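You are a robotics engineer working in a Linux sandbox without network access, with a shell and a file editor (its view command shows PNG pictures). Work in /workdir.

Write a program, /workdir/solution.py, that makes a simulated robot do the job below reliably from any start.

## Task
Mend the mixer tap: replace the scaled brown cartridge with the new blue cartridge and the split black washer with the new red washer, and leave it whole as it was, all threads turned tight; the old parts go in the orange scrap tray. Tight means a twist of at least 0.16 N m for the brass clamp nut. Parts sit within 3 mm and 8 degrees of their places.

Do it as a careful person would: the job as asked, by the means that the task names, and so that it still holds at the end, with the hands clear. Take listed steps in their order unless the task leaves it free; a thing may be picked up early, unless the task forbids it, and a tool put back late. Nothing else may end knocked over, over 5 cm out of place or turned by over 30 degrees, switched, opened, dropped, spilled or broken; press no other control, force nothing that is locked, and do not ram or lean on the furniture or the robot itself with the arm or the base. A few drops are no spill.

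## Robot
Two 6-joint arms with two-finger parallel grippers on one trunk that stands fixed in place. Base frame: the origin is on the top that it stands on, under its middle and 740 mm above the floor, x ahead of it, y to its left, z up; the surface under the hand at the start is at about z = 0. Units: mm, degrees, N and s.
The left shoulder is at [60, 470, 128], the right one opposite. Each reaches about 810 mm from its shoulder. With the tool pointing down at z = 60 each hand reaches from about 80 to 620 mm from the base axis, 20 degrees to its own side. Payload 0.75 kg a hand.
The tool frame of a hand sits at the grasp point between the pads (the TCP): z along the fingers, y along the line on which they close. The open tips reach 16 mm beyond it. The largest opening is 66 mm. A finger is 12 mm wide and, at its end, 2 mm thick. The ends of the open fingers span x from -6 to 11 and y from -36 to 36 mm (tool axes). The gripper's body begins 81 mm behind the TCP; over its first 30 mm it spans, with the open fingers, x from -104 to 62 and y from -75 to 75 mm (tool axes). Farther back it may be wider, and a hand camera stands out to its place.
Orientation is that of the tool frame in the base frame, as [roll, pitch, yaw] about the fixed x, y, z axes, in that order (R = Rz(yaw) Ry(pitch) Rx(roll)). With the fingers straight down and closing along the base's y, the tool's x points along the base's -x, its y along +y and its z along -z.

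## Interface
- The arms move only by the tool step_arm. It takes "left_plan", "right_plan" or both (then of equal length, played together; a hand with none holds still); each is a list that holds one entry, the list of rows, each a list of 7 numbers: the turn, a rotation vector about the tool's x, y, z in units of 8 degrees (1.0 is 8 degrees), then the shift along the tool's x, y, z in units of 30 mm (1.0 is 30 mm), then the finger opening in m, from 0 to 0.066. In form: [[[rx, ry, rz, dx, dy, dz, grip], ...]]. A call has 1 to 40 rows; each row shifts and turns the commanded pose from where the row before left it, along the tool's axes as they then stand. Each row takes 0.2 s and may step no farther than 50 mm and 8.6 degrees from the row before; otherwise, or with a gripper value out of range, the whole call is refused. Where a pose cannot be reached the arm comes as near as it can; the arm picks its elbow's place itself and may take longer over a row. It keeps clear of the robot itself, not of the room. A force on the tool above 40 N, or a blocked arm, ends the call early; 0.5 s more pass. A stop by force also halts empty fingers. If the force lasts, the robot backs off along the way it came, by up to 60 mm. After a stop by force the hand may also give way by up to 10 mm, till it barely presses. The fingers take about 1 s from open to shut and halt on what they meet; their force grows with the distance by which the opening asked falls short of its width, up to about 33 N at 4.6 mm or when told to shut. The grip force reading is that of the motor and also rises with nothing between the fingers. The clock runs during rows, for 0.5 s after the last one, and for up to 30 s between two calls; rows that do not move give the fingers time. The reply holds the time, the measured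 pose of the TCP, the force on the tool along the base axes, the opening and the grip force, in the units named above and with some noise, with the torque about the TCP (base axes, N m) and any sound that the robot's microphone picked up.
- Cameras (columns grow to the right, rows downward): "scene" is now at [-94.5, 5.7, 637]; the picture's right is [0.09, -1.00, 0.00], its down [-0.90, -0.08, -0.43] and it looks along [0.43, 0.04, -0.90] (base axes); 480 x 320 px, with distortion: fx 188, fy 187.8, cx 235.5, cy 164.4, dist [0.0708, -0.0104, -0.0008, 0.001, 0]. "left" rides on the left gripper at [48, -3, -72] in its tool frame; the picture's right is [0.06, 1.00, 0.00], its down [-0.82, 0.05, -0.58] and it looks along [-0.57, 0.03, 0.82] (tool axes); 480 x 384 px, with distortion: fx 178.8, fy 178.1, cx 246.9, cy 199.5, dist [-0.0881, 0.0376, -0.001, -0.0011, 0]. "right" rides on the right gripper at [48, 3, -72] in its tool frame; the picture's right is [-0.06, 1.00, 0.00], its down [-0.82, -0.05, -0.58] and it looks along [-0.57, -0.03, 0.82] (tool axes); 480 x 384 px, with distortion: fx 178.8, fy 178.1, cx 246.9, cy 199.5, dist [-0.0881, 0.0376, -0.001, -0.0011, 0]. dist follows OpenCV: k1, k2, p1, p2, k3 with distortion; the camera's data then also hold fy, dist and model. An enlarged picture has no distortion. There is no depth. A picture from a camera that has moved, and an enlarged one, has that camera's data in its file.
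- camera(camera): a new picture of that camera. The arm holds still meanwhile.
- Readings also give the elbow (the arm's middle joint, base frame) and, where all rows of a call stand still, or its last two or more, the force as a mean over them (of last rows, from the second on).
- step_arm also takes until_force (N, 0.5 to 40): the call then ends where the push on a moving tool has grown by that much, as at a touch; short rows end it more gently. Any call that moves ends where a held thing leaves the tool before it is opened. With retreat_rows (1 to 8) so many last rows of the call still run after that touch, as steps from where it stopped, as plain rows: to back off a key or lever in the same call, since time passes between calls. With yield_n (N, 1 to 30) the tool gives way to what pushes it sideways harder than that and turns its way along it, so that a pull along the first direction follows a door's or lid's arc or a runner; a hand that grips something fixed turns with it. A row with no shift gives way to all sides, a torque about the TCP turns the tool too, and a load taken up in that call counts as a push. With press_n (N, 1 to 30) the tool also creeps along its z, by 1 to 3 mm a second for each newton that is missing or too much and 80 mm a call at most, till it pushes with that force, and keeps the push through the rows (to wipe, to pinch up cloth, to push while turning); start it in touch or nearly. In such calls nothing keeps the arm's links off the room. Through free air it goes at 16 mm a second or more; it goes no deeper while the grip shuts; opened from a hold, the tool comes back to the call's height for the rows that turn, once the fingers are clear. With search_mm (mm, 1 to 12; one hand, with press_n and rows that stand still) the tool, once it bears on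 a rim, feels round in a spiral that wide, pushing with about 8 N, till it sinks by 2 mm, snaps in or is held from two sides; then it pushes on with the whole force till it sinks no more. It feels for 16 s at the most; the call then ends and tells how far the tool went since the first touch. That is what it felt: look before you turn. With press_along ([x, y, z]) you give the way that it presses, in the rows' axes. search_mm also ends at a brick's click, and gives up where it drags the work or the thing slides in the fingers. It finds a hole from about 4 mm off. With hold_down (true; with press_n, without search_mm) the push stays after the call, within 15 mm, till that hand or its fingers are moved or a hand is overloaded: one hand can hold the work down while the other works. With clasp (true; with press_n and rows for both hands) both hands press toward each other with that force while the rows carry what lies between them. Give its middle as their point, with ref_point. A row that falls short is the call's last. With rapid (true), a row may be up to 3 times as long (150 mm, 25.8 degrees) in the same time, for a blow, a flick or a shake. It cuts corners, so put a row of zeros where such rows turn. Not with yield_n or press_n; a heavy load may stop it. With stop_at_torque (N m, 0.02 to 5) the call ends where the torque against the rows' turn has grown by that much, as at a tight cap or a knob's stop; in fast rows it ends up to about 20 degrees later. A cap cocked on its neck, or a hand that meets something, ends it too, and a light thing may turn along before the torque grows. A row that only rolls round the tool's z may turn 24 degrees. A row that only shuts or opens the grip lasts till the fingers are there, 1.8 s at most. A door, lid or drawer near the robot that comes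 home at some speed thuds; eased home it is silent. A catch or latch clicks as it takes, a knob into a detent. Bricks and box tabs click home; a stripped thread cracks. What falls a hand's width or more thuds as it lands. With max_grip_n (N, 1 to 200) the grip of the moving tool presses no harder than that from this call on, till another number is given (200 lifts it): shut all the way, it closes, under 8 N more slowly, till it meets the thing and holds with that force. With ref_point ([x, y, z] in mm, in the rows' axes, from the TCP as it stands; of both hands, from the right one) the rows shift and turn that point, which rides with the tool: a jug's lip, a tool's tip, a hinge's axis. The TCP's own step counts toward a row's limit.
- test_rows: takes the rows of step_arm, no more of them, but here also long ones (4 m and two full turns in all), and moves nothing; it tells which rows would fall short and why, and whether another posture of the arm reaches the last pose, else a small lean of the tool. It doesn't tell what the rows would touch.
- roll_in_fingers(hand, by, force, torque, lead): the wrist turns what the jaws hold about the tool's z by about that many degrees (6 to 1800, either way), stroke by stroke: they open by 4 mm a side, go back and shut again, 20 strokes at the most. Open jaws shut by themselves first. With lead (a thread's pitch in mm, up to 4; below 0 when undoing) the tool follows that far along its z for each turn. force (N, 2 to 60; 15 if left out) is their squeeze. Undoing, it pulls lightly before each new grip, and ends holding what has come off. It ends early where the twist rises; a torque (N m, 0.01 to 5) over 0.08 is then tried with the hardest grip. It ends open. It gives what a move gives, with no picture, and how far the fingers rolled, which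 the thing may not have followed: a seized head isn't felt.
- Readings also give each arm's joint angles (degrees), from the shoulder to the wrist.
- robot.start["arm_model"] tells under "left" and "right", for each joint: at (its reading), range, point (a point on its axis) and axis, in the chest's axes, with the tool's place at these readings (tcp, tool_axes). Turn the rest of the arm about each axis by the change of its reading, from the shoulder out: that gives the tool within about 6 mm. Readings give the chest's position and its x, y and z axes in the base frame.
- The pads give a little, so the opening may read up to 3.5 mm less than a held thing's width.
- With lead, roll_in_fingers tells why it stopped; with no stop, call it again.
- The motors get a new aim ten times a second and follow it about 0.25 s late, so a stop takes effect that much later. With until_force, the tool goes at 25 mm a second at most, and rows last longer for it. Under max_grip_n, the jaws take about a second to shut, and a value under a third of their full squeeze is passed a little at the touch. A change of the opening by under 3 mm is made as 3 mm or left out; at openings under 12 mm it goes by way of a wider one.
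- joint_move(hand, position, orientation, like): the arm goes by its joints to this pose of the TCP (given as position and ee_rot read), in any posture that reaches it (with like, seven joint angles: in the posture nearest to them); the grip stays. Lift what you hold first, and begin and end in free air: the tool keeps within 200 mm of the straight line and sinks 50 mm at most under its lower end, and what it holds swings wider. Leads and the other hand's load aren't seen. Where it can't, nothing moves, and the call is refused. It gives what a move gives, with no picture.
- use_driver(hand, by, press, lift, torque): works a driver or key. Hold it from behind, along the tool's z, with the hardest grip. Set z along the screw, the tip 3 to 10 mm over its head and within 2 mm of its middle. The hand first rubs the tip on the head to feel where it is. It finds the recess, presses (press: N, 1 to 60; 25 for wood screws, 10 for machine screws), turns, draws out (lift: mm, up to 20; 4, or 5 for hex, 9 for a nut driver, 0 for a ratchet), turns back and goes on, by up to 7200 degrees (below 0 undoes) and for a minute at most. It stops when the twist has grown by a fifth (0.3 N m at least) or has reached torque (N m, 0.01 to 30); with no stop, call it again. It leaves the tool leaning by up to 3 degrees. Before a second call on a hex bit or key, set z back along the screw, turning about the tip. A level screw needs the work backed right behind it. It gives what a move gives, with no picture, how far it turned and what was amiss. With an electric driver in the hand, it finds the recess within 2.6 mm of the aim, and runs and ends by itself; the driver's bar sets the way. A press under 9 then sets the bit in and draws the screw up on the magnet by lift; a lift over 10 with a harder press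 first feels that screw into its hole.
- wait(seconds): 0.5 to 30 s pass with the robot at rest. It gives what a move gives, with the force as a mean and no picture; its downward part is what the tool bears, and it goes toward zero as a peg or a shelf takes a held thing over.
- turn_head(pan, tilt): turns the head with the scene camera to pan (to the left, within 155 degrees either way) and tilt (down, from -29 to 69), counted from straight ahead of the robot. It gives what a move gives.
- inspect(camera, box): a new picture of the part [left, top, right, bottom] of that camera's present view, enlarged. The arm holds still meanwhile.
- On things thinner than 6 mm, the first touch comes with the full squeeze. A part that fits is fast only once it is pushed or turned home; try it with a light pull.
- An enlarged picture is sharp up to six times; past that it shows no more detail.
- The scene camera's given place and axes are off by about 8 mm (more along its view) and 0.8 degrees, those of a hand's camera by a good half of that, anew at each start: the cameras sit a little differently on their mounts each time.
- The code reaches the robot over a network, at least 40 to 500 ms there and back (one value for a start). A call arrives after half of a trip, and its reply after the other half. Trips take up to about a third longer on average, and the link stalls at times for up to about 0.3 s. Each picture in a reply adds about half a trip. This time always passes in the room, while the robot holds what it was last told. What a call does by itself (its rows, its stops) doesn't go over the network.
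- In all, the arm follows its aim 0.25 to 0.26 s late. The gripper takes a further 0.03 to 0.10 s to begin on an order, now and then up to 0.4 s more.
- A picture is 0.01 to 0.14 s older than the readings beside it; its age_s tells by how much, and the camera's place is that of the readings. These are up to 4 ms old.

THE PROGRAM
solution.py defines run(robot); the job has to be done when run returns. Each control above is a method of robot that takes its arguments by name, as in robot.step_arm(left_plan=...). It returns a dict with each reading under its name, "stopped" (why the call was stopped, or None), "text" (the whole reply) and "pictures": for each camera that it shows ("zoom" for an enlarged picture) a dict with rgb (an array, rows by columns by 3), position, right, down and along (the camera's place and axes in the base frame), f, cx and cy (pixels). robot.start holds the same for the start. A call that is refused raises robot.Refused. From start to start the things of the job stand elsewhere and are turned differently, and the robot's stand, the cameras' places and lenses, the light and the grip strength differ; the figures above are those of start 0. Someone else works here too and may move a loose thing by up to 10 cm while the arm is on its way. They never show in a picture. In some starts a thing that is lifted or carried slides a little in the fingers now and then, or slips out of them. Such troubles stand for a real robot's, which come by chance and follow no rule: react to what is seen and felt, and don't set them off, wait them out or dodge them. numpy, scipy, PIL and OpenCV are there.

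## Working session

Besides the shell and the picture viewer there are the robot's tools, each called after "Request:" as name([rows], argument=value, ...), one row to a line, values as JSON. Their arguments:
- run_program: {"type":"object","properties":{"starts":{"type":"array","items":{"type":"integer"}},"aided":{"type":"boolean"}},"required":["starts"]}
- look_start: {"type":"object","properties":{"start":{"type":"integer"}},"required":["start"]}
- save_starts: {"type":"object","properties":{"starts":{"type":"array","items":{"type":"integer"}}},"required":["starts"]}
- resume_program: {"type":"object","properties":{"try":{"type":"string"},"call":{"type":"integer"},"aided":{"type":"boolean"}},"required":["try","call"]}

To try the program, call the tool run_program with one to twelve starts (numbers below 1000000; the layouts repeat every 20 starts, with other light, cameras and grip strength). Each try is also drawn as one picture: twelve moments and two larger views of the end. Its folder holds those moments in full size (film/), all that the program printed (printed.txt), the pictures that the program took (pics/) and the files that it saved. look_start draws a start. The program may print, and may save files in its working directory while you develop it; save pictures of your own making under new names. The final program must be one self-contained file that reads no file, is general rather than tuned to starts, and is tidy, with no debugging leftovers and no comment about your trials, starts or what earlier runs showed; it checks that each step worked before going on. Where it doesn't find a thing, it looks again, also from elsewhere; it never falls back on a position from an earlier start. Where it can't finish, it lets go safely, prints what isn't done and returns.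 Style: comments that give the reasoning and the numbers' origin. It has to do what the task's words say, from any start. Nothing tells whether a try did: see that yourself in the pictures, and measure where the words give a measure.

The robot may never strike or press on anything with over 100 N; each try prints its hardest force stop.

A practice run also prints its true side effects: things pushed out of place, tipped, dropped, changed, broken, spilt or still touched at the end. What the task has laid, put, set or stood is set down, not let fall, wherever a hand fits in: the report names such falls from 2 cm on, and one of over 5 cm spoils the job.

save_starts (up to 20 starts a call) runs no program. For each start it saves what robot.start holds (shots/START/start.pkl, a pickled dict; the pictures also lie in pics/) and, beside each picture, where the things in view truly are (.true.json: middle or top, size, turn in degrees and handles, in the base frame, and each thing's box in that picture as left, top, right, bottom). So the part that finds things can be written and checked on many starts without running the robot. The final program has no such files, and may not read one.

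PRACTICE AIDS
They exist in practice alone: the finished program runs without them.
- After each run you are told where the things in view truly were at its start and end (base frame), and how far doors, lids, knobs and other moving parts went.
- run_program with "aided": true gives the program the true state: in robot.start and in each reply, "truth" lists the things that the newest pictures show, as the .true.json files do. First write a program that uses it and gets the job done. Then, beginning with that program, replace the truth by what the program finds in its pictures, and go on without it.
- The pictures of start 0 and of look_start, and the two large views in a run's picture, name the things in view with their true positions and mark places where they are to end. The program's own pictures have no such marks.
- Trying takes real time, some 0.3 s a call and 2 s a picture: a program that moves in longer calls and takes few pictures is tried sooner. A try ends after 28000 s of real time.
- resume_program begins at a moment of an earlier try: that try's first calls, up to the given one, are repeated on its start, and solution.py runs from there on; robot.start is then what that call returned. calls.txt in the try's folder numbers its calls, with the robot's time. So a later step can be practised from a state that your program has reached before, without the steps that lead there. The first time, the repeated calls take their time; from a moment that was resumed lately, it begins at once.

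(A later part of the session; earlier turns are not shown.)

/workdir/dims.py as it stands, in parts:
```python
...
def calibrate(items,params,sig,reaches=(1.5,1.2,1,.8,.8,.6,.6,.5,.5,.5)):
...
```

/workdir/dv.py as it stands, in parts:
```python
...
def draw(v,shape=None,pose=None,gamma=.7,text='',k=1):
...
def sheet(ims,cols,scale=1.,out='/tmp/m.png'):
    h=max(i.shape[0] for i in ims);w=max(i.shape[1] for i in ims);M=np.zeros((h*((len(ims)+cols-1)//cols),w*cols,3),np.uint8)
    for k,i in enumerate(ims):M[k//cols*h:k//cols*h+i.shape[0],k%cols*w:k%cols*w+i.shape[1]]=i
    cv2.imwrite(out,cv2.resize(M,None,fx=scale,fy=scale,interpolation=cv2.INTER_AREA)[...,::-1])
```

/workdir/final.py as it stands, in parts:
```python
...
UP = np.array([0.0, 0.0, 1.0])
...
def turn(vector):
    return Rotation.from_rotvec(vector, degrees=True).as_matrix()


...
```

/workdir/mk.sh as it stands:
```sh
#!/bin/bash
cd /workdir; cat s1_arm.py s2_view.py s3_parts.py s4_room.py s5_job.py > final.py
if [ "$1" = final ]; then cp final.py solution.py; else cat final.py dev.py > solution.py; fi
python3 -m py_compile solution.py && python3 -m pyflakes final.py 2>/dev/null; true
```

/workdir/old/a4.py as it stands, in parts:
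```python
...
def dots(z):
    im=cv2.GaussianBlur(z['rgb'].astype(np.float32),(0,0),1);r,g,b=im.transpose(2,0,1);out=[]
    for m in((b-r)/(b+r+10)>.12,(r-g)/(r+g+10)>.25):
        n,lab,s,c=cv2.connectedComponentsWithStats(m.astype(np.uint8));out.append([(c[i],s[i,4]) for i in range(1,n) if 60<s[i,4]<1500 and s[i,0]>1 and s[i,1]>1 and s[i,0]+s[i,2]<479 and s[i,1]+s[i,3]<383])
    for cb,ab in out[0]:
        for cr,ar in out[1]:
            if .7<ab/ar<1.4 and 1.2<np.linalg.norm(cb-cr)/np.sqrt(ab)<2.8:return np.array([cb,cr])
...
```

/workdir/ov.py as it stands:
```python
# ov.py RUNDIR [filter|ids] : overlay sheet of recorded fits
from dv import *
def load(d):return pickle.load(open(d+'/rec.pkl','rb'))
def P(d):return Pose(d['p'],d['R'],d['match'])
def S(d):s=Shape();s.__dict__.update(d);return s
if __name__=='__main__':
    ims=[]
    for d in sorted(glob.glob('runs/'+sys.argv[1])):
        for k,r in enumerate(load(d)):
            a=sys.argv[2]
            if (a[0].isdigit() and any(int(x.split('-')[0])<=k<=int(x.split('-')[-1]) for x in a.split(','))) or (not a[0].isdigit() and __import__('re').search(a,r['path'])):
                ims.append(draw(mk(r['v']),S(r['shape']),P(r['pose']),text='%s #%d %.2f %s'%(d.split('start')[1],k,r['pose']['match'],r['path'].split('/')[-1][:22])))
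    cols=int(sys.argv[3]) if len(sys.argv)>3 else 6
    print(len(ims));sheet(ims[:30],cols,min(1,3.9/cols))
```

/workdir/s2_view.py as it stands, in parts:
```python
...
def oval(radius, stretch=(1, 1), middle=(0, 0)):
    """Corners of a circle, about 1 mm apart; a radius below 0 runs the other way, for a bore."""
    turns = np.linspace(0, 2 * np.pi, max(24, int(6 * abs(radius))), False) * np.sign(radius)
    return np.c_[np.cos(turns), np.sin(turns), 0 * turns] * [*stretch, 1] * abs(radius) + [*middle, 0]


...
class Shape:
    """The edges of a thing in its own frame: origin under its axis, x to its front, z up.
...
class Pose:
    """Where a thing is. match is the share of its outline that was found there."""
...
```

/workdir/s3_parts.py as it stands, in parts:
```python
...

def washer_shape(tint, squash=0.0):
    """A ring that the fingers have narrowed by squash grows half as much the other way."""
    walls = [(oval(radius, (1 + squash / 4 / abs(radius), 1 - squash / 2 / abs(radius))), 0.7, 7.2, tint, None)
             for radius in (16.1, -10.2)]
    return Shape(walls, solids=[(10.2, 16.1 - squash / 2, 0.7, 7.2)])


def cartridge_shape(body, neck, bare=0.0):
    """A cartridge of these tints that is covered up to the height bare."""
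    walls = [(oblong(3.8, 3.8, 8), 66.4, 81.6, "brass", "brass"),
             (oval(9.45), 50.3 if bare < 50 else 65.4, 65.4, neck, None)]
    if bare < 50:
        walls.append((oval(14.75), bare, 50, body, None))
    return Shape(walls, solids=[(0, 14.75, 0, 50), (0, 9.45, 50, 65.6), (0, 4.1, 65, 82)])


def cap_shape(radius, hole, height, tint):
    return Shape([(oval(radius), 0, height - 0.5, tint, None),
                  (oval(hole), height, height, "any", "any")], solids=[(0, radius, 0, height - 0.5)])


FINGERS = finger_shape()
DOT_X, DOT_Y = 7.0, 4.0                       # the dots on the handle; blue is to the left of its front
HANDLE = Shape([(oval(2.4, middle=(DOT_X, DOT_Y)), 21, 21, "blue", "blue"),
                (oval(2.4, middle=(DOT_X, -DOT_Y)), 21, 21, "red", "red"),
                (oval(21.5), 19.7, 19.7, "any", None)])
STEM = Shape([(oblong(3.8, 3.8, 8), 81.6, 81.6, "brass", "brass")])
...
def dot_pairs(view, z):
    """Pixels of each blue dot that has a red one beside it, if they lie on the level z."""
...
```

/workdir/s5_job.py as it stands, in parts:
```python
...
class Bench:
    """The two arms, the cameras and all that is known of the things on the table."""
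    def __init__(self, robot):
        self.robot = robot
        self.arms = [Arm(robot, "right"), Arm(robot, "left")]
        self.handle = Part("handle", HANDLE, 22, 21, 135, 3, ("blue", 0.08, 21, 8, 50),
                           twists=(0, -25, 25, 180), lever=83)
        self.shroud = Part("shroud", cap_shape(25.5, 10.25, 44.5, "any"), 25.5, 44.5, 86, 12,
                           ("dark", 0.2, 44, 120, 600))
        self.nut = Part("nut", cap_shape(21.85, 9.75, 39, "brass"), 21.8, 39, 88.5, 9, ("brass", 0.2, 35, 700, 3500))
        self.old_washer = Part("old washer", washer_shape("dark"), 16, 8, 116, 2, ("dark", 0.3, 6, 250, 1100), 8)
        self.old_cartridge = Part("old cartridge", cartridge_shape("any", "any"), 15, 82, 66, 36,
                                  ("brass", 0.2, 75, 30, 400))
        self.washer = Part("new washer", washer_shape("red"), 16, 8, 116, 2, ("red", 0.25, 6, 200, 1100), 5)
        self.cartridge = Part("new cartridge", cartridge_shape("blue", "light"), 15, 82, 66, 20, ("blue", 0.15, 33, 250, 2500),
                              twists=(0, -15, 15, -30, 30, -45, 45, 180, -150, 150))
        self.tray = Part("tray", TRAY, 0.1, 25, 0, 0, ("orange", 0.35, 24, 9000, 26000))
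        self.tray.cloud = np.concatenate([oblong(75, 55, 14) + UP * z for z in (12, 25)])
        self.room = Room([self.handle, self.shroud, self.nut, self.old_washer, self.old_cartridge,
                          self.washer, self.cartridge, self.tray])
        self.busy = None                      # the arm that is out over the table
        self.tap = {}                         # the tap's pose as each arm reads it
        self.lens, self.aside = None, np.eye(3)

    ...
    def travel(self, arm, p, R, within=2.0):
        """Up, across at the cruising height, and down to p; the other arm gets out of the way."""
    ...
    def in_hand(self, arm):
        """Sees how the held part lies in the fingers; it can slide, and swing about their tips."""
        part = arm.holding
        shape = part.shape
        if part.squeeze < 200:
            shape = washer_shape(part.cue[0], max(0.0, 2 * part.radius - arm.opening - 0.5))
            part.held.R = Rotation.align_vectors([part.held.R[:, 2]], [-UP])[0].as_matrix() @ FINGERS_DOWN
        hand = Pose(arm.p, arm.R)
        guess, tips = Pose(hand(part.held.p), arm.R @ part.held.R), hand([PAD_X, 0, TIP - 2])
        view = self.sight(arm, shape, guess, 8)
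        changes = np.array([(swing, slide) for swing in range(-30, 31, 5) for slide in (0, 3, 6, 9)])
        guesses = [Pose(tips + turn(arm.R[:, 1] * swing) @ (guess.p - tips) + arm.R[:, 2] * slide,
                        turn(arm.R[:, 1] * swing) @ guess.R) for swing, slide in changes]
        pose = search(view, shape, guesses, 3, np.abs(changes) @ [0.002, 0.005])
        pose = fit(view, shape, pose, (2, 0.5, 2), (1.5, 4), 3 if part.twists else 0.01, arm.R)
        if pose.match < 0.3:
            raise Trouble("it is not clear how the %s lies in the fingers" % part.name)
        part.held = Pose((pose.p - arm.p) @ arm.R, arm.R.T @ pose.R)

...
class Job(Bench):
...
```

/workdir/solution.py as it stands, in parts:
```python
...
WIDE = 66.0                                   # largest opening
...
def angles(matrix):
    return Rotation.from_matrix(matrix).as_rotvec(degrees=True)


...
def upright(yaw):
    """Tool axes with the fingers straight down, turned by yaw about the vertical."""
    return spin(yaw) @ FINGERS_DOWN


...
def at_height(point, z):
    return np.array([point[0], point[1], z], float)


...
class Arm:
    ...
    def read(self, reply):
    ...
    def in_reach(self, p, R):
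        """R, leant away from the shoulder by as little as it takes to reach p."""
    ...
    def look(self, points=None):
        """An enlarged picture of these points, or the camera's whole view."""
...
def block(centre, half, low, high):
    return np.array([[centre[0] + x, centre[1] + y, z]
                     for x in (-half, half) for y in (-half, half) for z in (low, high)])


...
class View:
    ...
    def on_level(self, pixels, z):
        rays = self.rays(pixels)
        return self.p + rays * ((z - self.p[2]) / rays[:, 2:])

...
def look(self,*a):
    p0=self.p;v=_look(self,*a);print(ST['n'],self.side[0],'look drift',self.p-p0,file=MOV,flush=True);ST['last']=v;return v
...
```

View /workdir/runs/027_start0/film.png

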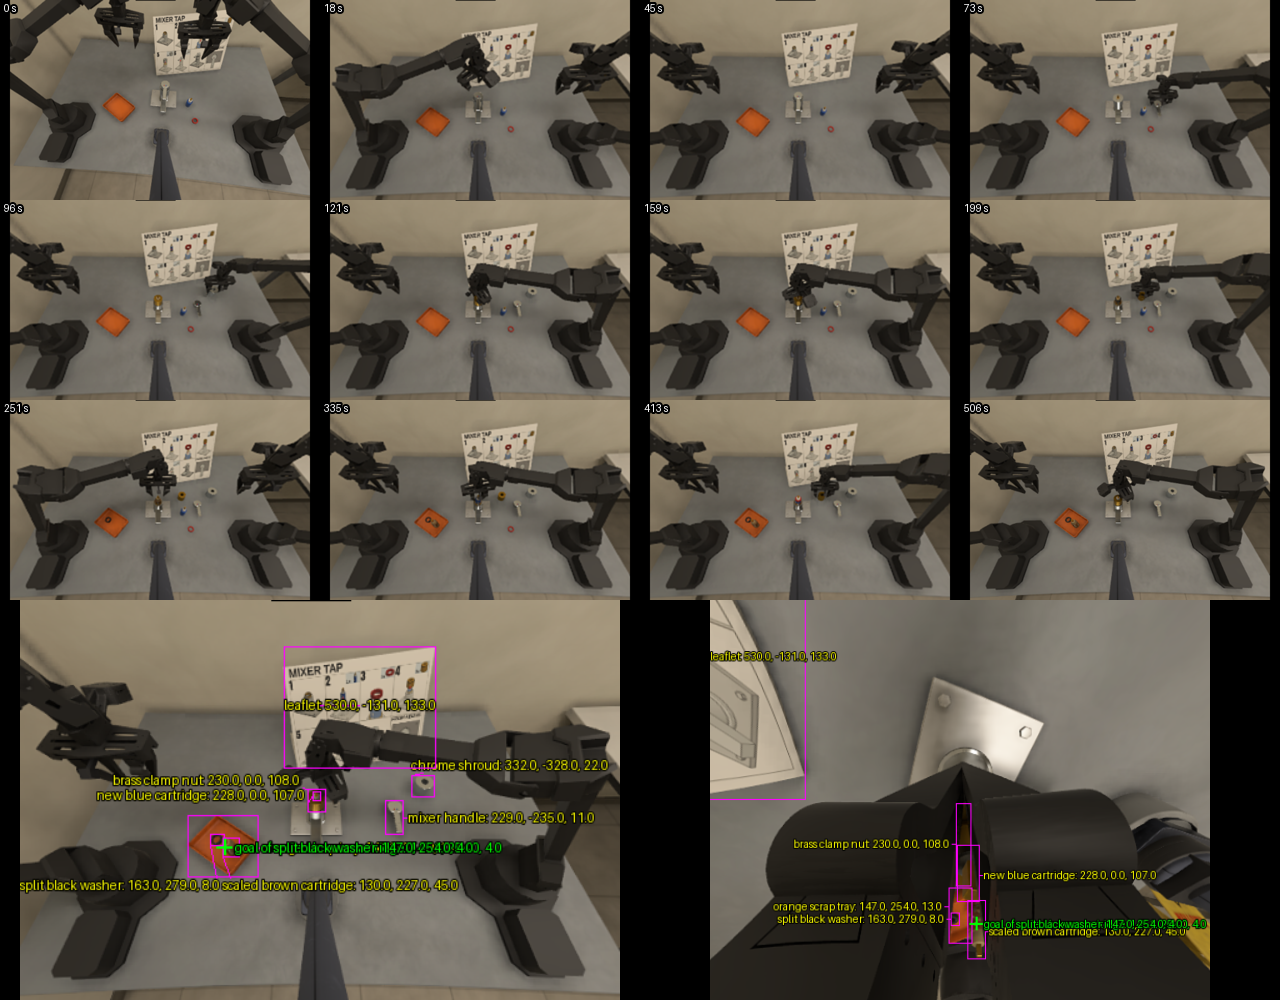

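```bash
cd /workdir && python3 ov.py 027_start0 4,6,7,9,10,21,30,31,32,33,35,36,37,38,39,40,41,43 6; grep -n "fit#[0-9] \|fit#1[0-2] " runs/027_start0/log.txt | cut -c1-150
```

```text
18
11:   7     7    fit#0 s1.00 P[197.3 341.7 245.1] y-74 t178.9 m1.00 d [0.4 0.6 0.2] rot [-0.1 -0.3 -0.5]
15:  19    24    fit#1 s1.00 P[ 184.7 -343.7  248.1] y-173 t179.4 m1.00 d [ 0.2 -0.3  0.9] rot [0.0 0.1 0.2]
24:  38    51    fit#4 s0.60 P[231.6  -2.8 132.8] y179 t0.7 m0.79 d [-0.8  1.1  4.1] rot [-0.2 -0.7 -0.4]
33:  45    59     fit#5 s0.84 P[233.3  -2.9 153.4] y180 t3.2 m0.84 d [ 1.9  0.2 -2.2] rot [-0.6 -2.4 -0.3]
36:  48    62     fit#6 s0.83 P[ 258.6 -239.5  188.5] y-179 t1.7 m0.91 d [-0.8  0.7  0.7] rot [0.5 1.2 1.0]
50:  63    81    fit#7 s0.55 P[231.0  -3.7  84.6] y180 t0.8 m0.86 d [-1.5  0.3  5.0] rot [-0.6  0.5  0.0]
59:  70    90     fit#8 s0.80 P[231.1  -3.1 156.6] y180 t1.0 m0.86 d [ 0.5  0.3 -0.6] rot [-0.1 -0.2  0.0]
62:  73    94     fit#9 s0.69 P[ 327.8 -332.3  178.2] y179 t0.5 m0.90 d [ 0.3  0.2 -0.1] rot [-0.0 -0.1 -0.0]
72:  88   113    fit#10 s0.47 P[231.0  -3.1  87.7] y180 t0.3 m0.59 d [-1.5  0.8  5.5] rot [-0.0 -0.3 -0.0]
101: 130   190     fit#11 s0.73 P[230.1  -2.2 162.9] y-180 t1.4 m0.74 d [ 0.5  1.0 -0.2] rot [-0.2  1.7  0.0]
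104: 133   193     fit#12 s0.84 P[ 312.7 -152.2  181.1] y179 t0.4 m0.79 d [ 0.4  0.1 -0.7] rot [-0.2 -0.4 -0.0]
```

View /tmp/m.png

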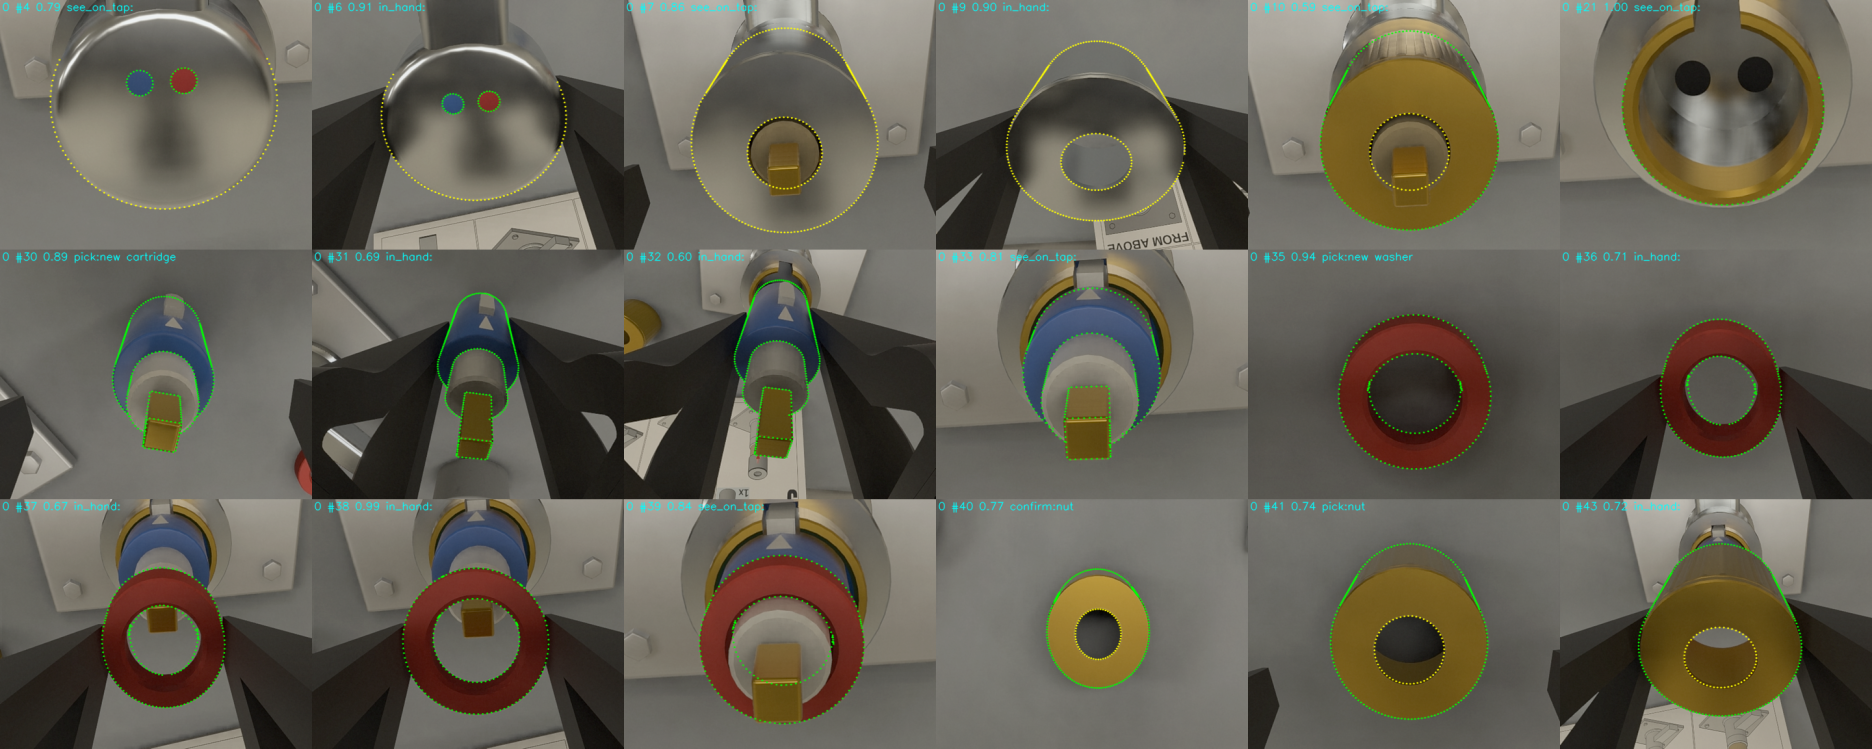

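```bash
cd /workdir && cat > /tmp/t1.py <<'E'
import sys;sys.path.insert(0,'/workdir')
from dims import *
rec=load('runs/027_start0');V=lambda k:mk(rec[k]['v']);I=np.eye(3)
def item(k,f,z=None,tilt=.4,zs=.5,R=None):
    p=P(rec[k]['pose']);v=V(k)
    if z is not None:
        ray=p.p+UP*20-v.p;p=Pose(p.p+ray*(z-p.p[2])/ray[2],p.R if R is None else R)
    return (v,f,p,np.array([2,2,zs,tilt,tilt,1]),I)
def nut(r,r0,lo,hi,h,hz):return Shape([(oval(r),hi,hi,'brass','brass'),(oval(r0),lo,hi-2,'any',None),(oval(h),hz,hz,'any','any')],solids=[(0,r-.1,0,hi)])
def nut(r,lo,hi,h,hz):return Shape([(oval(r),lo,hi,'brass','brass'),(oval(h),hz,hz,'any','any')],solids=[(0,r,0,hi)])
ims=calibrate([item(10,nut,87),item(11,nut,None,1,2),item(12,nut,None,1,2),item(40,nut,-.5),item(41,nut,-.5),item(42,nut,27,1),item(43,nut,None,1,2)],dict(r=21.85,lo=0,hi=38.5,h=9.75,hz=39),dict(hz=.05))[:5:2]
def shr(r,lo,hi,h,hz):return Shape([(oval(r),lo,hi,'any',None),(oval(h),hz,hz,'any','any')],solids=[(0,r,0,hi)])
ims+=calibrate([item(7,shr,84.5),item(8,shr,None,1,2),item(9,shr,None,1,2)],dict(r=25.5,lo=0,hi=44,h=10.25,hz=44.5),dict(hz=.05))[:1]
def hnd(r,rz,d,dx,dy):return Shape([(oval(d,middle=(dx,dy)),21,21,'blue','blue'),(oval(d,middle=(dx,-dy)),21,21,'red','red'),(oval(r),rz,rz,'any',None)])
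ims+=calibrate([item(4,hnd,133.5),item(5,hnd,None,1,2),item(6,hnd,None,1,2)],dict(r=21.5,rz=19.7,d=2.4,dx=7,dy=4),dict())[:2]
def wash(wo,wi,lo,hi,**k):return Shape([(oval(r),lo,hi,'red',None) for r in(wo,-wi)],solids=[(wi,wo,lo,hi)])
def sq(wo,wi,lo,hi,ox,oy,ix,iy):return Shape([(oval(wo,(1+ox/wo,1-oy/wo)),lo,hi,'red',None),(oval(-wi,(1+ix/wi,1-iy/wi)),lo,hi,'red',None)],solids=[(wi,wo-oy,lo,hi)])
it=item(37,sq,None,.5,2);it=(it[0],it[1],Pose(it[2].p,turn([0,-3.6,0])@it[2].R),*it[3:])
ims+=calibrate([item(34,wash,-.7),item(35,wash,-.7),item(38,wash,None,1,2),item(36,sq,30.3,.5,1,np.eye(3)),it],dict(wo=16,wi=10,lo=.5,hi=7.5,ox=1,oy=2,ix=1,iy=2),dict())[1:]
sheet(ims,5,.6)
E
python3 /tmp/t1.py
```

```text
{'r': 22.09, 'lo': 0.11, 'hi': 38.4, 'h': 10.17, 'hz': 38.99}
0 0.70 [ 0.29 -0.01 -0.41 -0.04  0.16 -0.01]
1 0.87 [ 0.49 -0.06 -0.42 -0.12 -0.95 -0.01]
2 0.91 [ 0.44 -0.02 -0.42 -0.01 -0.73 -0.01]
3 0.78 [ 0.02  0.02  0.23  0.04 -0.07 -0.00]
4 0.87 [ 0.04 -0.02  0.04 -0.03  0.39 -0.01]
5 0.92 [ 0.05 -0.03 -0.07 -0.08  0.66  0.00]
6 0.91 [ 0.44 -0.12 -0.74 -0.28  0.56  0.01]
{'r': 25.54, 'lo': 0.01, 'hi': 43.97, 'h': 10.24, 'hz': 44.5}
0 0.89 [-0.02 -0.03  0.01 -0.08  0.07 -0.00]
1 0.86 [ 0.06 -0.02 -0.06 -0.02 -0.00  0.00]
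2 0.91 [ 0.07  0.01 -0.06  0.03 -0.03  0.00]
{'r': 20.52, 'rz': 20.16, 'd': 2.43, 'dx': 7.61, 'dy': 3.96}
0 0.91 [ 0.70 -0.09 -0.08 -0.13 -0.05 -0.20]
1 0.92 [ 0.20 -0.04  0.68 -0.07  0.27 -0.21]
2 0.82 [-0.17  0.06  1.13  0.16  0.75 -0.02]
{'wo': 15.86, 'wi': 10.01, 'lo': 0.29, 'hi': 6.55, 'ox': 0.36, 'oy': 1.64, 'ix': 0.33, 'iy': 0.97}
0 1.00 [ 0.13 -0.02  0.07 -0.01 -0.02  0.00]
1 0.99 [ 0.50 -0.04 -0.26 -0.05  0.06  0.01]
2 1.00 [-0.85  0.12  1.83  0.02 -0.13  0.01]
3 1.00 [ 0.82 -0.09 -0.51 -0.03  0.07 -0.12]
4 1.00 [-0.68  0.11  1.96 -0.05 -0.08 -0.09]
```

View /tmp/m.png

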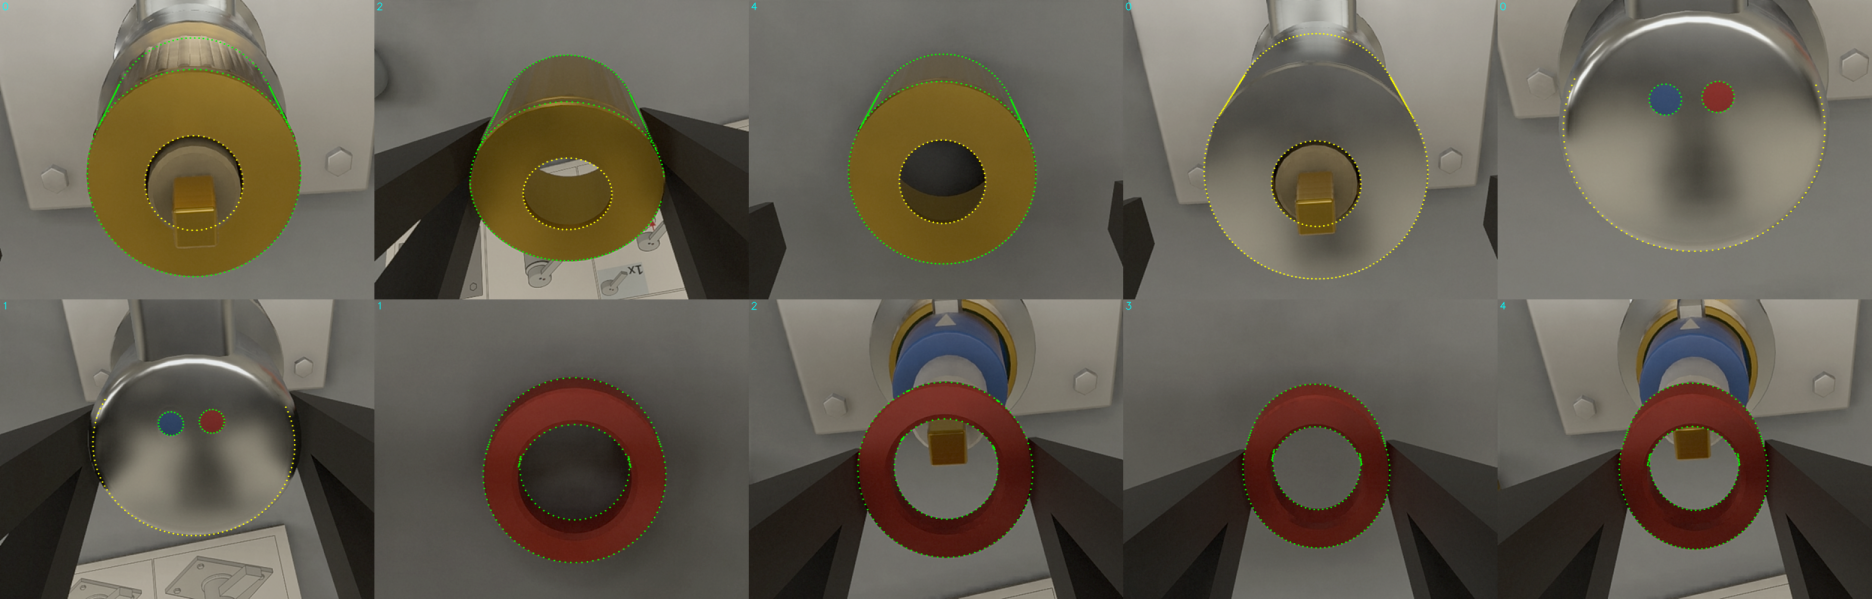

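```bash
cd /workdir && cat > /tmp/t1.py <<'E'
import sys;sys.path.insert(0,'/workdir')
from dims import *
rec=load('runs/027_start0');V=lambda k:mk(rec[k]['v']);I=np.eye(3)
sheet([draw(V(k),k=2) for k in (4,6)],2,1)
E
python3 /tmp/t1.py
```

```text
(no output)
```

View /tmp/m.png

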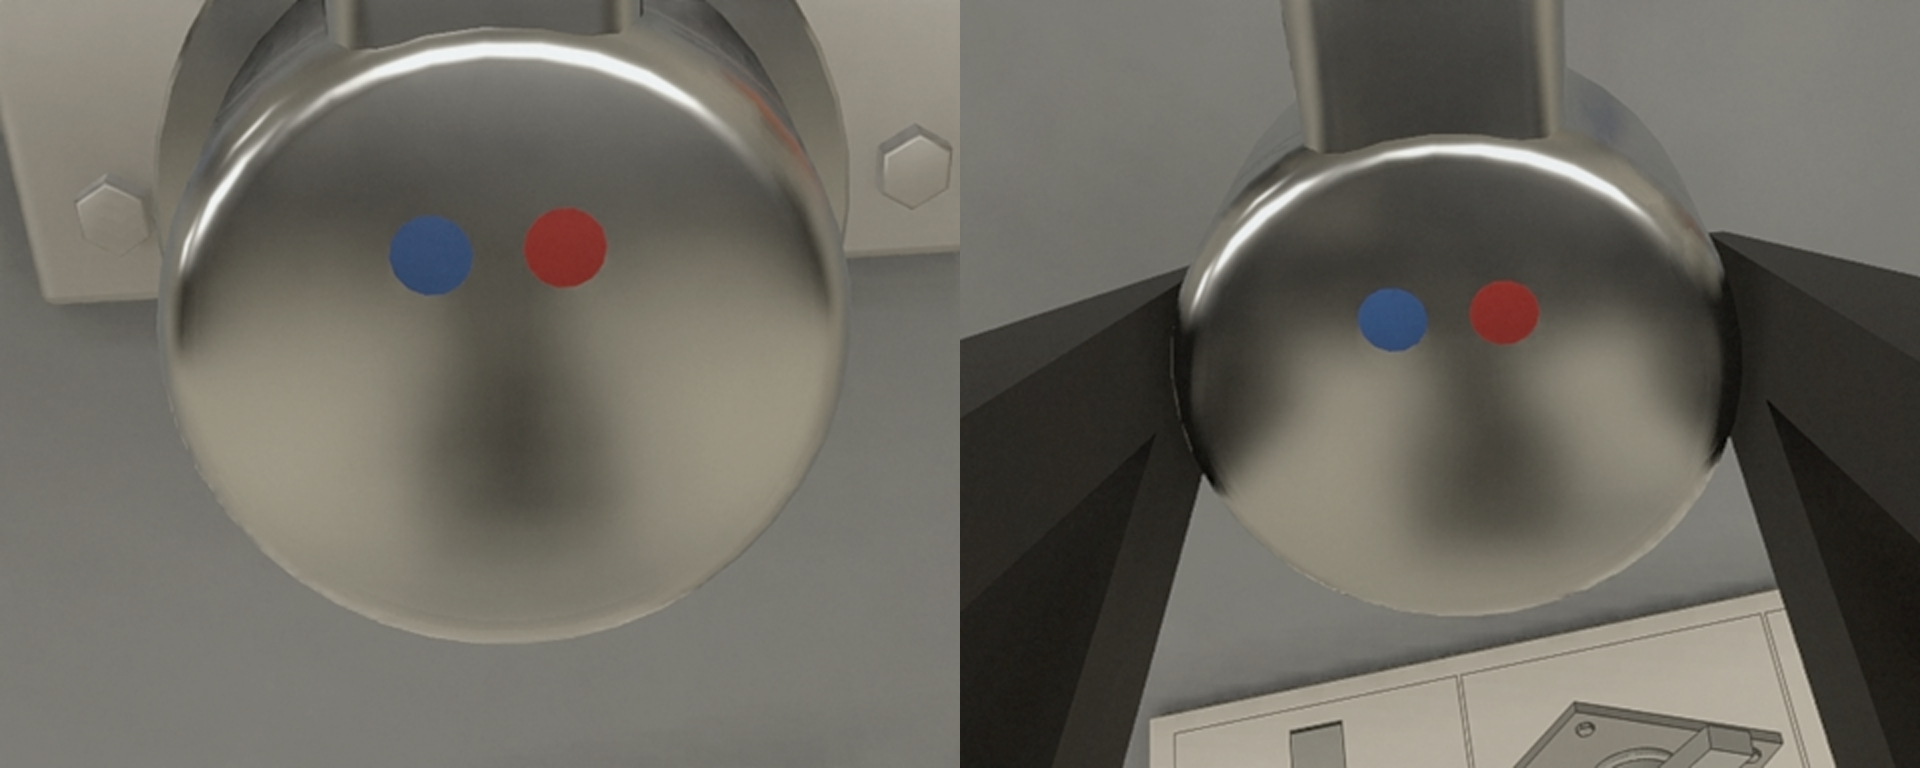

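```bash
cd /workdir && python3 - <<'E'
s=open('s3_parts.py').read()
a=s.index('def washer_shape');b=s.index('def cartridge_shape')
s=s[:a]+'''def washer_shape(tint, opening=WIDE):
    """A ring that the fingers squash grows a quarter as much the other way."""
    squash = max(0.0, 1 - (opening + 0.4) / 32)
    walls = [(oval(radius, (1 + squash / 4, 1 - squash)), 0.7, 7.1, tint, None) for radius in (16, -10.1)]
    return Shape(walls, solids=[(10.1 * (1 + squash / 4), 16 * (1 - squash), 0.7, 7.1)])


'''+s[b:]
a=s.index('def cap_shape');b=s.index('FINGERS = finger')
s=s[:a]+'''def cap_shape(radius, height, tint, crease):
    return Shape([(oval(radius), 0, height - 0.55, tint, crease),
                  (oval(10.2), height, height, "any", "any")], solids=[(0, radius, 0, height - 0.55)])


'''+s[b:]
s=s.replace('''                (oval(21.5), 19.7, 19.7, "any", None)])''','''                (oval(21.3), 19.7, 19.7, "any", None)],
               [((27, 9 * y, 16), (62, 9 * y, 16), (0, y, 0), "any") for y in (-1, 1)])''').replace('DOT_X, DOT_Y = 7.0, 4.0','DOT_X, DOT_Y = 7.2, 4.0')
open('s3_parts.py','w').write(s)
s=open('s5_job.py').read()
s=s.replace('cap_shape(25.5, 10.25, 44.5, "any")','cap_shape(25.5, 44.5, "any", None)').replace('cap_shape(21.85, 9.75, 39, "brass"), 21.8','cap_shape(22.05, 39, "brass", "brass"), 22')
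s=s.replace('washer_shape(part.cue[0], max(0.0, 2 * part.radius - arm.opening - 0.5))','washer_shape(part.cue[0], arm.opening if part is self.washer else WIDE)')
open('s5_job.py','w').write(s)
E
./mk.sh; cat >> solution.py <<'E'
_cw=Bench.check_wrist
def cw(self,arm,tap):
    r=_cw(self,arm,tap);dots=self.tap[arm]([DOT_X,0,156]);out=[]
    for z in (195,260):
        res=[]
        for yaw in (30,-150) if arm.side=='right' else (-30,150):
            p=at_height(dots,z);self.travel(arm,p,arm.in_reach(p,upright(yaw)),3)
            v=arm.look(block(dots,22,146,166));pr=dot_pairs(v,156)
            res.append(((v.on_level(pr[0],dots[2]).mean(0)-dots),arm.R))
        out.append((res[0][0]-res[1][0])/2@res[0][1])
    print('AXIS',arm.side,out,'eye-lens',arm.eye_p-arm.lens_p,angles(arm.eye_R@arm.lens_R.T),'skew',arm.skew[3:],'res %.2f'%r,'z %.1f'%self.tap[arm].p[2]);return r
Bench.check_wrist=cw
Job.run=Job.survey
E
```

```text
(no output)
```

Request:
run_program(starts=[0,101,107,108,112,116], aided=true)

```text
start 0: the program ran to its end; ended at 100 s after 62 calls; force stops 0; side effects: none; picture: runs/028_start0/film.png
truly, at the start (base frame, mm): new blue cartridge middle [202.0, -143.0, 41.0], turned 46.0 degrees; new red washer middle [108.0, -177.0, 4.0], turned 168.0 degrees; chrome shroud middle [230.0, 0.0, 108.0], turned -90.0 degrees; mixer handle middle [199.0, 0.0, 145.0], turned -90.0 degrees; scrap tray top [151.0, 247.0, 4.0], turned -124.0 degrees; leaflet middle [530.0, -131.0, 133.0], turned -79.0 degrees; orange scrap tray middle [151.0, 247.0, 13.0], turned -124.0 degrees
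truly, at the end (base frame, mm): new blue cartridge middle [202.0, -143.0, 41.0], turned 46.0 degrees; new red washer middle [108.0, -177.0, 4.0], turned 168.0 degrees; chrome shroud middle [230.0, 0.0, 108.0], turned -90.0 degrees; mixer handle middle [199.0, 0.0, 145.0], turned -90.0 degrees; scrap tray top [151.0, 247.0, 4.0], turned -124.0 degrees; orange scrap tray middle [151.0, 247.0, 13.0], turned -124.0 degrees; leaflet middle [530.0, -131.0, 133.0], turned -79.0 degrees
AXIS left [array([0.5, 0.1, 0.0]), array([0.4, 0.1, 0.0])] eye-lens [ 6.9 -1.7 -6.2] [-0.1  0.3 -0.5] skew [-2.1  0.2 -1.7] res 0.12 z -0.3
AXIS right [array([ 0.9,  0.7, -0.0]), array([ 1.7,  0.6, -0.0])] eye-lens [-2.6  2.5 -2.0] [ 0.0 -0.1  0.2] skew [ 1.4 -1.1 -3.3] res 0.20 z -6.5

start 101: the program ran to its end; ended at 98 s after 76 calls; force stops 0; side effects: none; picture: runs/028_start101/film.png
truly, at the start (base frame, mm): new blue cartridge middle [91.0, -143.0, 41.0], turned 93.0 degrees; new red washer middle [246.0, -264.0, 4.0], turned 54.0 degrees; chrome shroud middle [330.0, -100.0, 108.0], turned -90.0 degrees; mixer handle middle [299.0, -100.0, 145.0], turned -90.0 degrees; scrap tray top [215.0, 119.0, 4.0], turned -61.0 degrees; leaflet middle [545.0, -69.0, 133.0], turned -99.0 degrees
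truly, at the end (base frame, mm): new blue cartridge middle [91.0, -143.0, 41.0], turned 93.0 degrees; new red washer middle [246.0, -264.0, 4.0], turned 54.0 degrees; chrome shroud middle [330.0, -100.0, 108.0], turned -90.0 degrees; mixer handle middle [299.0, -100.0, 145.0], turned -90.0 degrees; scrap tray top [215.0, 119.0, 4.0], turned -61.0 degrees; orange scrap tray middle [215.0, 119.0, 13.0], turned -61.0 degrees
AXIS left [array([-1.1, -1.1,  0.7]), array([-0.6, -0.3,  0.4])] eye-lens [-0.7 -0.5  3.2] [ 0.1  0.6 -0.3] skew [-0.3 -1.9 -0.0] res 0.17 z -0.8
AXIS right [array([-0.3,  0.8,  0.0]), array([ 0.3,  0.4, -0.0])] eye-lens [-0.9 -2.7 -1.6] [-0.2 -0.1  0.2] skew [1.6 1.9 1.7] res 0.07 z -0.1

start 107: the program ran to its end; ended at 106 s after 76 calls; force stops 0; side effects: none; picture: runs/028_start107/film.png
truly, at the start (base frame, mm): new blue cartridge middle [237.0, 75.0, 41.0], turned 101.0 degrees; new red washer middle [76.0, -253.0, 4.0], turned 8.0 degrees; chrome shroud middle [180.0, -50.0, 108.0], turned -90.0 degrees; mixer handle middle [149.0, -50.0, 145.0], turned -90.0 degrees; scrap tray top [193.0, 217.0, 4.0], turned -125.0 degrees; leaflet middle [412.0, -37.0, 133.0], turned -94.0 degrees; orange scrap tray middle [193.0, 217.0, 13.0], turned -125.0 degrees
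truly, at the end (base frame, mm): new blue cartridge middle [237.0, 75.0, 41.0], turned 101.0 degrees; new red washer middle [76.0, -253.0, 4.0], turned 8.0 degrees; chrome shroud middle [180.0, -50.0, 108.0], turned -90.0 degrees; mixer handle middle [149.0, -50.0, 145.0], turned -90.0 degrees; scrap tray top [193.0, 217.0, 4.0], turned -125.0 degrees; orange scrap tray middle [193.0, 217.0, 13.0], turned -125.0 degrees; leaflet middle [412.0, -37.0, 133.0], turned -94.0 degrees
AXIS left [array([ 0.0, -0.2,  0.0]), array([ 0.3,  0.3, -0.1])] eye-lens [-3.5  1.5  2.2] [-0.6  0.1 -0.2] skew [-0.7  1.0 -2.7] res 0.14 z -1.2
AXIS right [array([0.0, 1.6, 0.0]), array([0.7, 1.3, 0.0])] eye-lens [-2.6  2.8  0.1] [-0.1 -0.2  0.2] skew [ 2.1  0.6 -1.0] res 0.13 z -1.9

start 108: the program ran to its end; ended at 88 s after 75 calls; force stops 0; side effects: none; picture: runs/028_start108/film.png
truly, at the start (base frame, mm): new blue cartridge middle [416.0, -177.0, 41.0], turned 123.0 degrees; new red washer middle [278.0, -239.0, 4.0], turned -155.0 degrees; chrome shroud middle [330.0, -100.0, 108.0], turned -90.0 degrees; mixer handle middle [299.0, -100.0, 145.0], turned -90.0 degrees; scrap tray top [287.0, 160.0, 4.0], turned -74.0 degrees; leaflet middle [670.0, -227.0, 133.0], turned -92.0 degrees; orange scrap tray middle [287.0, 160.0, 13.0], turned -74.0 degrees
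truly, at the end (base frame, mm): new blue cartridge middle [416.0, -177.0, 41.0], turned 123.0 degrees; new red washer middle [278.0, -239.0, 4.0], turned -155.0 degrees; chrome shroud middle [330.0, -100.0, 108.0], turned -90.0 degrees; mixer handle middle [299.0, -100.0, 145.0], turned -90.0 degrees; scrap tray top [287.0, 160.0, 4.0], turned -74.0 degrees; orange scrap tray middle [287.0, 160.0, 13.0], turned -74.0 degrees
AXIS left [array([-1.1, -0.9,  0.8]), array([-1.0, -1.1,  1.1])] eye-lens [-3.2 -0.3  6.1] [-0.2 -0.1  0.0] skew [ 3.4 -0.5 -0.2] res 0.05 z -0.9
AXIS right [array([ 1.1, -0.0, -0.0]), array([ 1.7, -0.3, -0.0])] eye-lens [-1.4 -0.2  0.4] [ 0.3 -0.2  0.1] skew [-2.2 -1.0 -5.0] res 0.10 z -2.4

start 112: the program ran to its end; ended at 106 s after 58 calls; force stops 0; side effects: none; picture: runs/028_start112/film.png
truly, at the start (base frame, mm): new blue cartridge middle [61.0, -126.0, 41.0], turned -164.0 degrees; new red washer middle [80.0, -29.0, 4.0], turned 107.0 degrees; chrome shroud middle [230.0, 0.0, 108.0], turned -90.0 degrees; mixer handle middle [199.0, 0.0, 145.0], turned -90.0 degrees; scrap tray top [163.0, 278.0, 4.0], turned -80.0 degrees; leaflet middle [433.0, -40.0, 133.0], turned -99.0 degrees; orange scrap tray middle [163.0, 278.0, 13.0], turned -80.0 degrees
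truly, at the end (base frame, mm): new blue cartridge middle [61.0, -126.0, 41.0], turned -164.0 degrees; new red washer middle [80.0, -29.0, 4.0], turned 107.0 degrees; chrome shroud middle [230.0, 0.0, 108.0], turned -90.0 degrees; mixer handle middle [199.0, 0.0, 145.0], turned -90.0 degrees; scrap tray top [163.0, 278.0, 4.0], turned -80.0 degrees; orange scrap tray middle [163.0, 278.0, 13.0], turned -80.0 degrees; leaflet middle [433.0, -40.0, 133.0], turned -99.0 degrees
AXIS left [array([ 0.4,  0.2, -0.0]), array([ 0.8,  0.6, -0.0])] eye-lens [-2.4  0.1  6.2] [0.1 0.3 0.0] skew [-1.3 -0.7 -4.0] res 0.10 z 0.9
AXIS right [array([ 0.3,  1.5, -0.0]), array([0.6, 1.4, 0.0])] eye-lens [-0.2 -4.8  4.4] [ 0.4  0.2 -0.3] skew [ 3.8 -2.4  4.9] res 0.27 z -2.1

start 116: the program ran to its end; ended at 96 s after 81 calls; force stops 0; side effects: none; picture: runs/028_start116/film.png
truly, at the start (base frame, mm): new blue cartridge middle [181.0, -334.0, 41.0], turned -21.0 degrees; new red washer middle [279.0, -288.0, 4.0], turned -41.0 degrees; chrome shroud middle [330.0, -100.0, 108.0], turned -90.0 degrees; mixer handle middle [299.0, -100.0, 145.0], turned -90.0 degrees; scrap tray top [178.0, 145.0, 4.0], turned -89.0 degrees; leaflet middle [555.0, -196.0, 133.0], turned -102.0 degrees
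truly, at the end (base frame, mm): new blue cartridge middle [181.0, -334.0, 41.0], turned -21.0 degrees; new red washer middle [279.0, -288.0, 4.0], turned -41.0 degrees; chrome shroud middle [330.0, -100.0, 108.0], turned -90.0 degrees; mixer handle middle [299.0, -100.0, 145.0], turned -90.0 degrees; scrap tray top [178.0, 145.0, 4.0], turned -89.0 degrees; orange scrap tray middle [178.0, 145.0, 13.0], turned -89.0 degrees; leaflet middle [555.0, -196.0, 133.0], turned -102.0 degrees
AXIS left [array([ 0.0,  0.3, -0.1]), array([ 0.2, -0.0, -0.1])] eye-lens [ 1.3 -1.4 -2.6] [-0.6  0.2 -0.1] skew [3.8 2.2 2.4] res 0.20 z -3.5
AXIS right [array([-0.1,  1.3, -0.0]), array([ 0.5,  0.9, -0.0])] eye-lens [ 1.5  2.7 -3.5] [ 0.0 -0.0  0.3] skew [2.7 1.4 1.0] res 0.07 z -1.1
```

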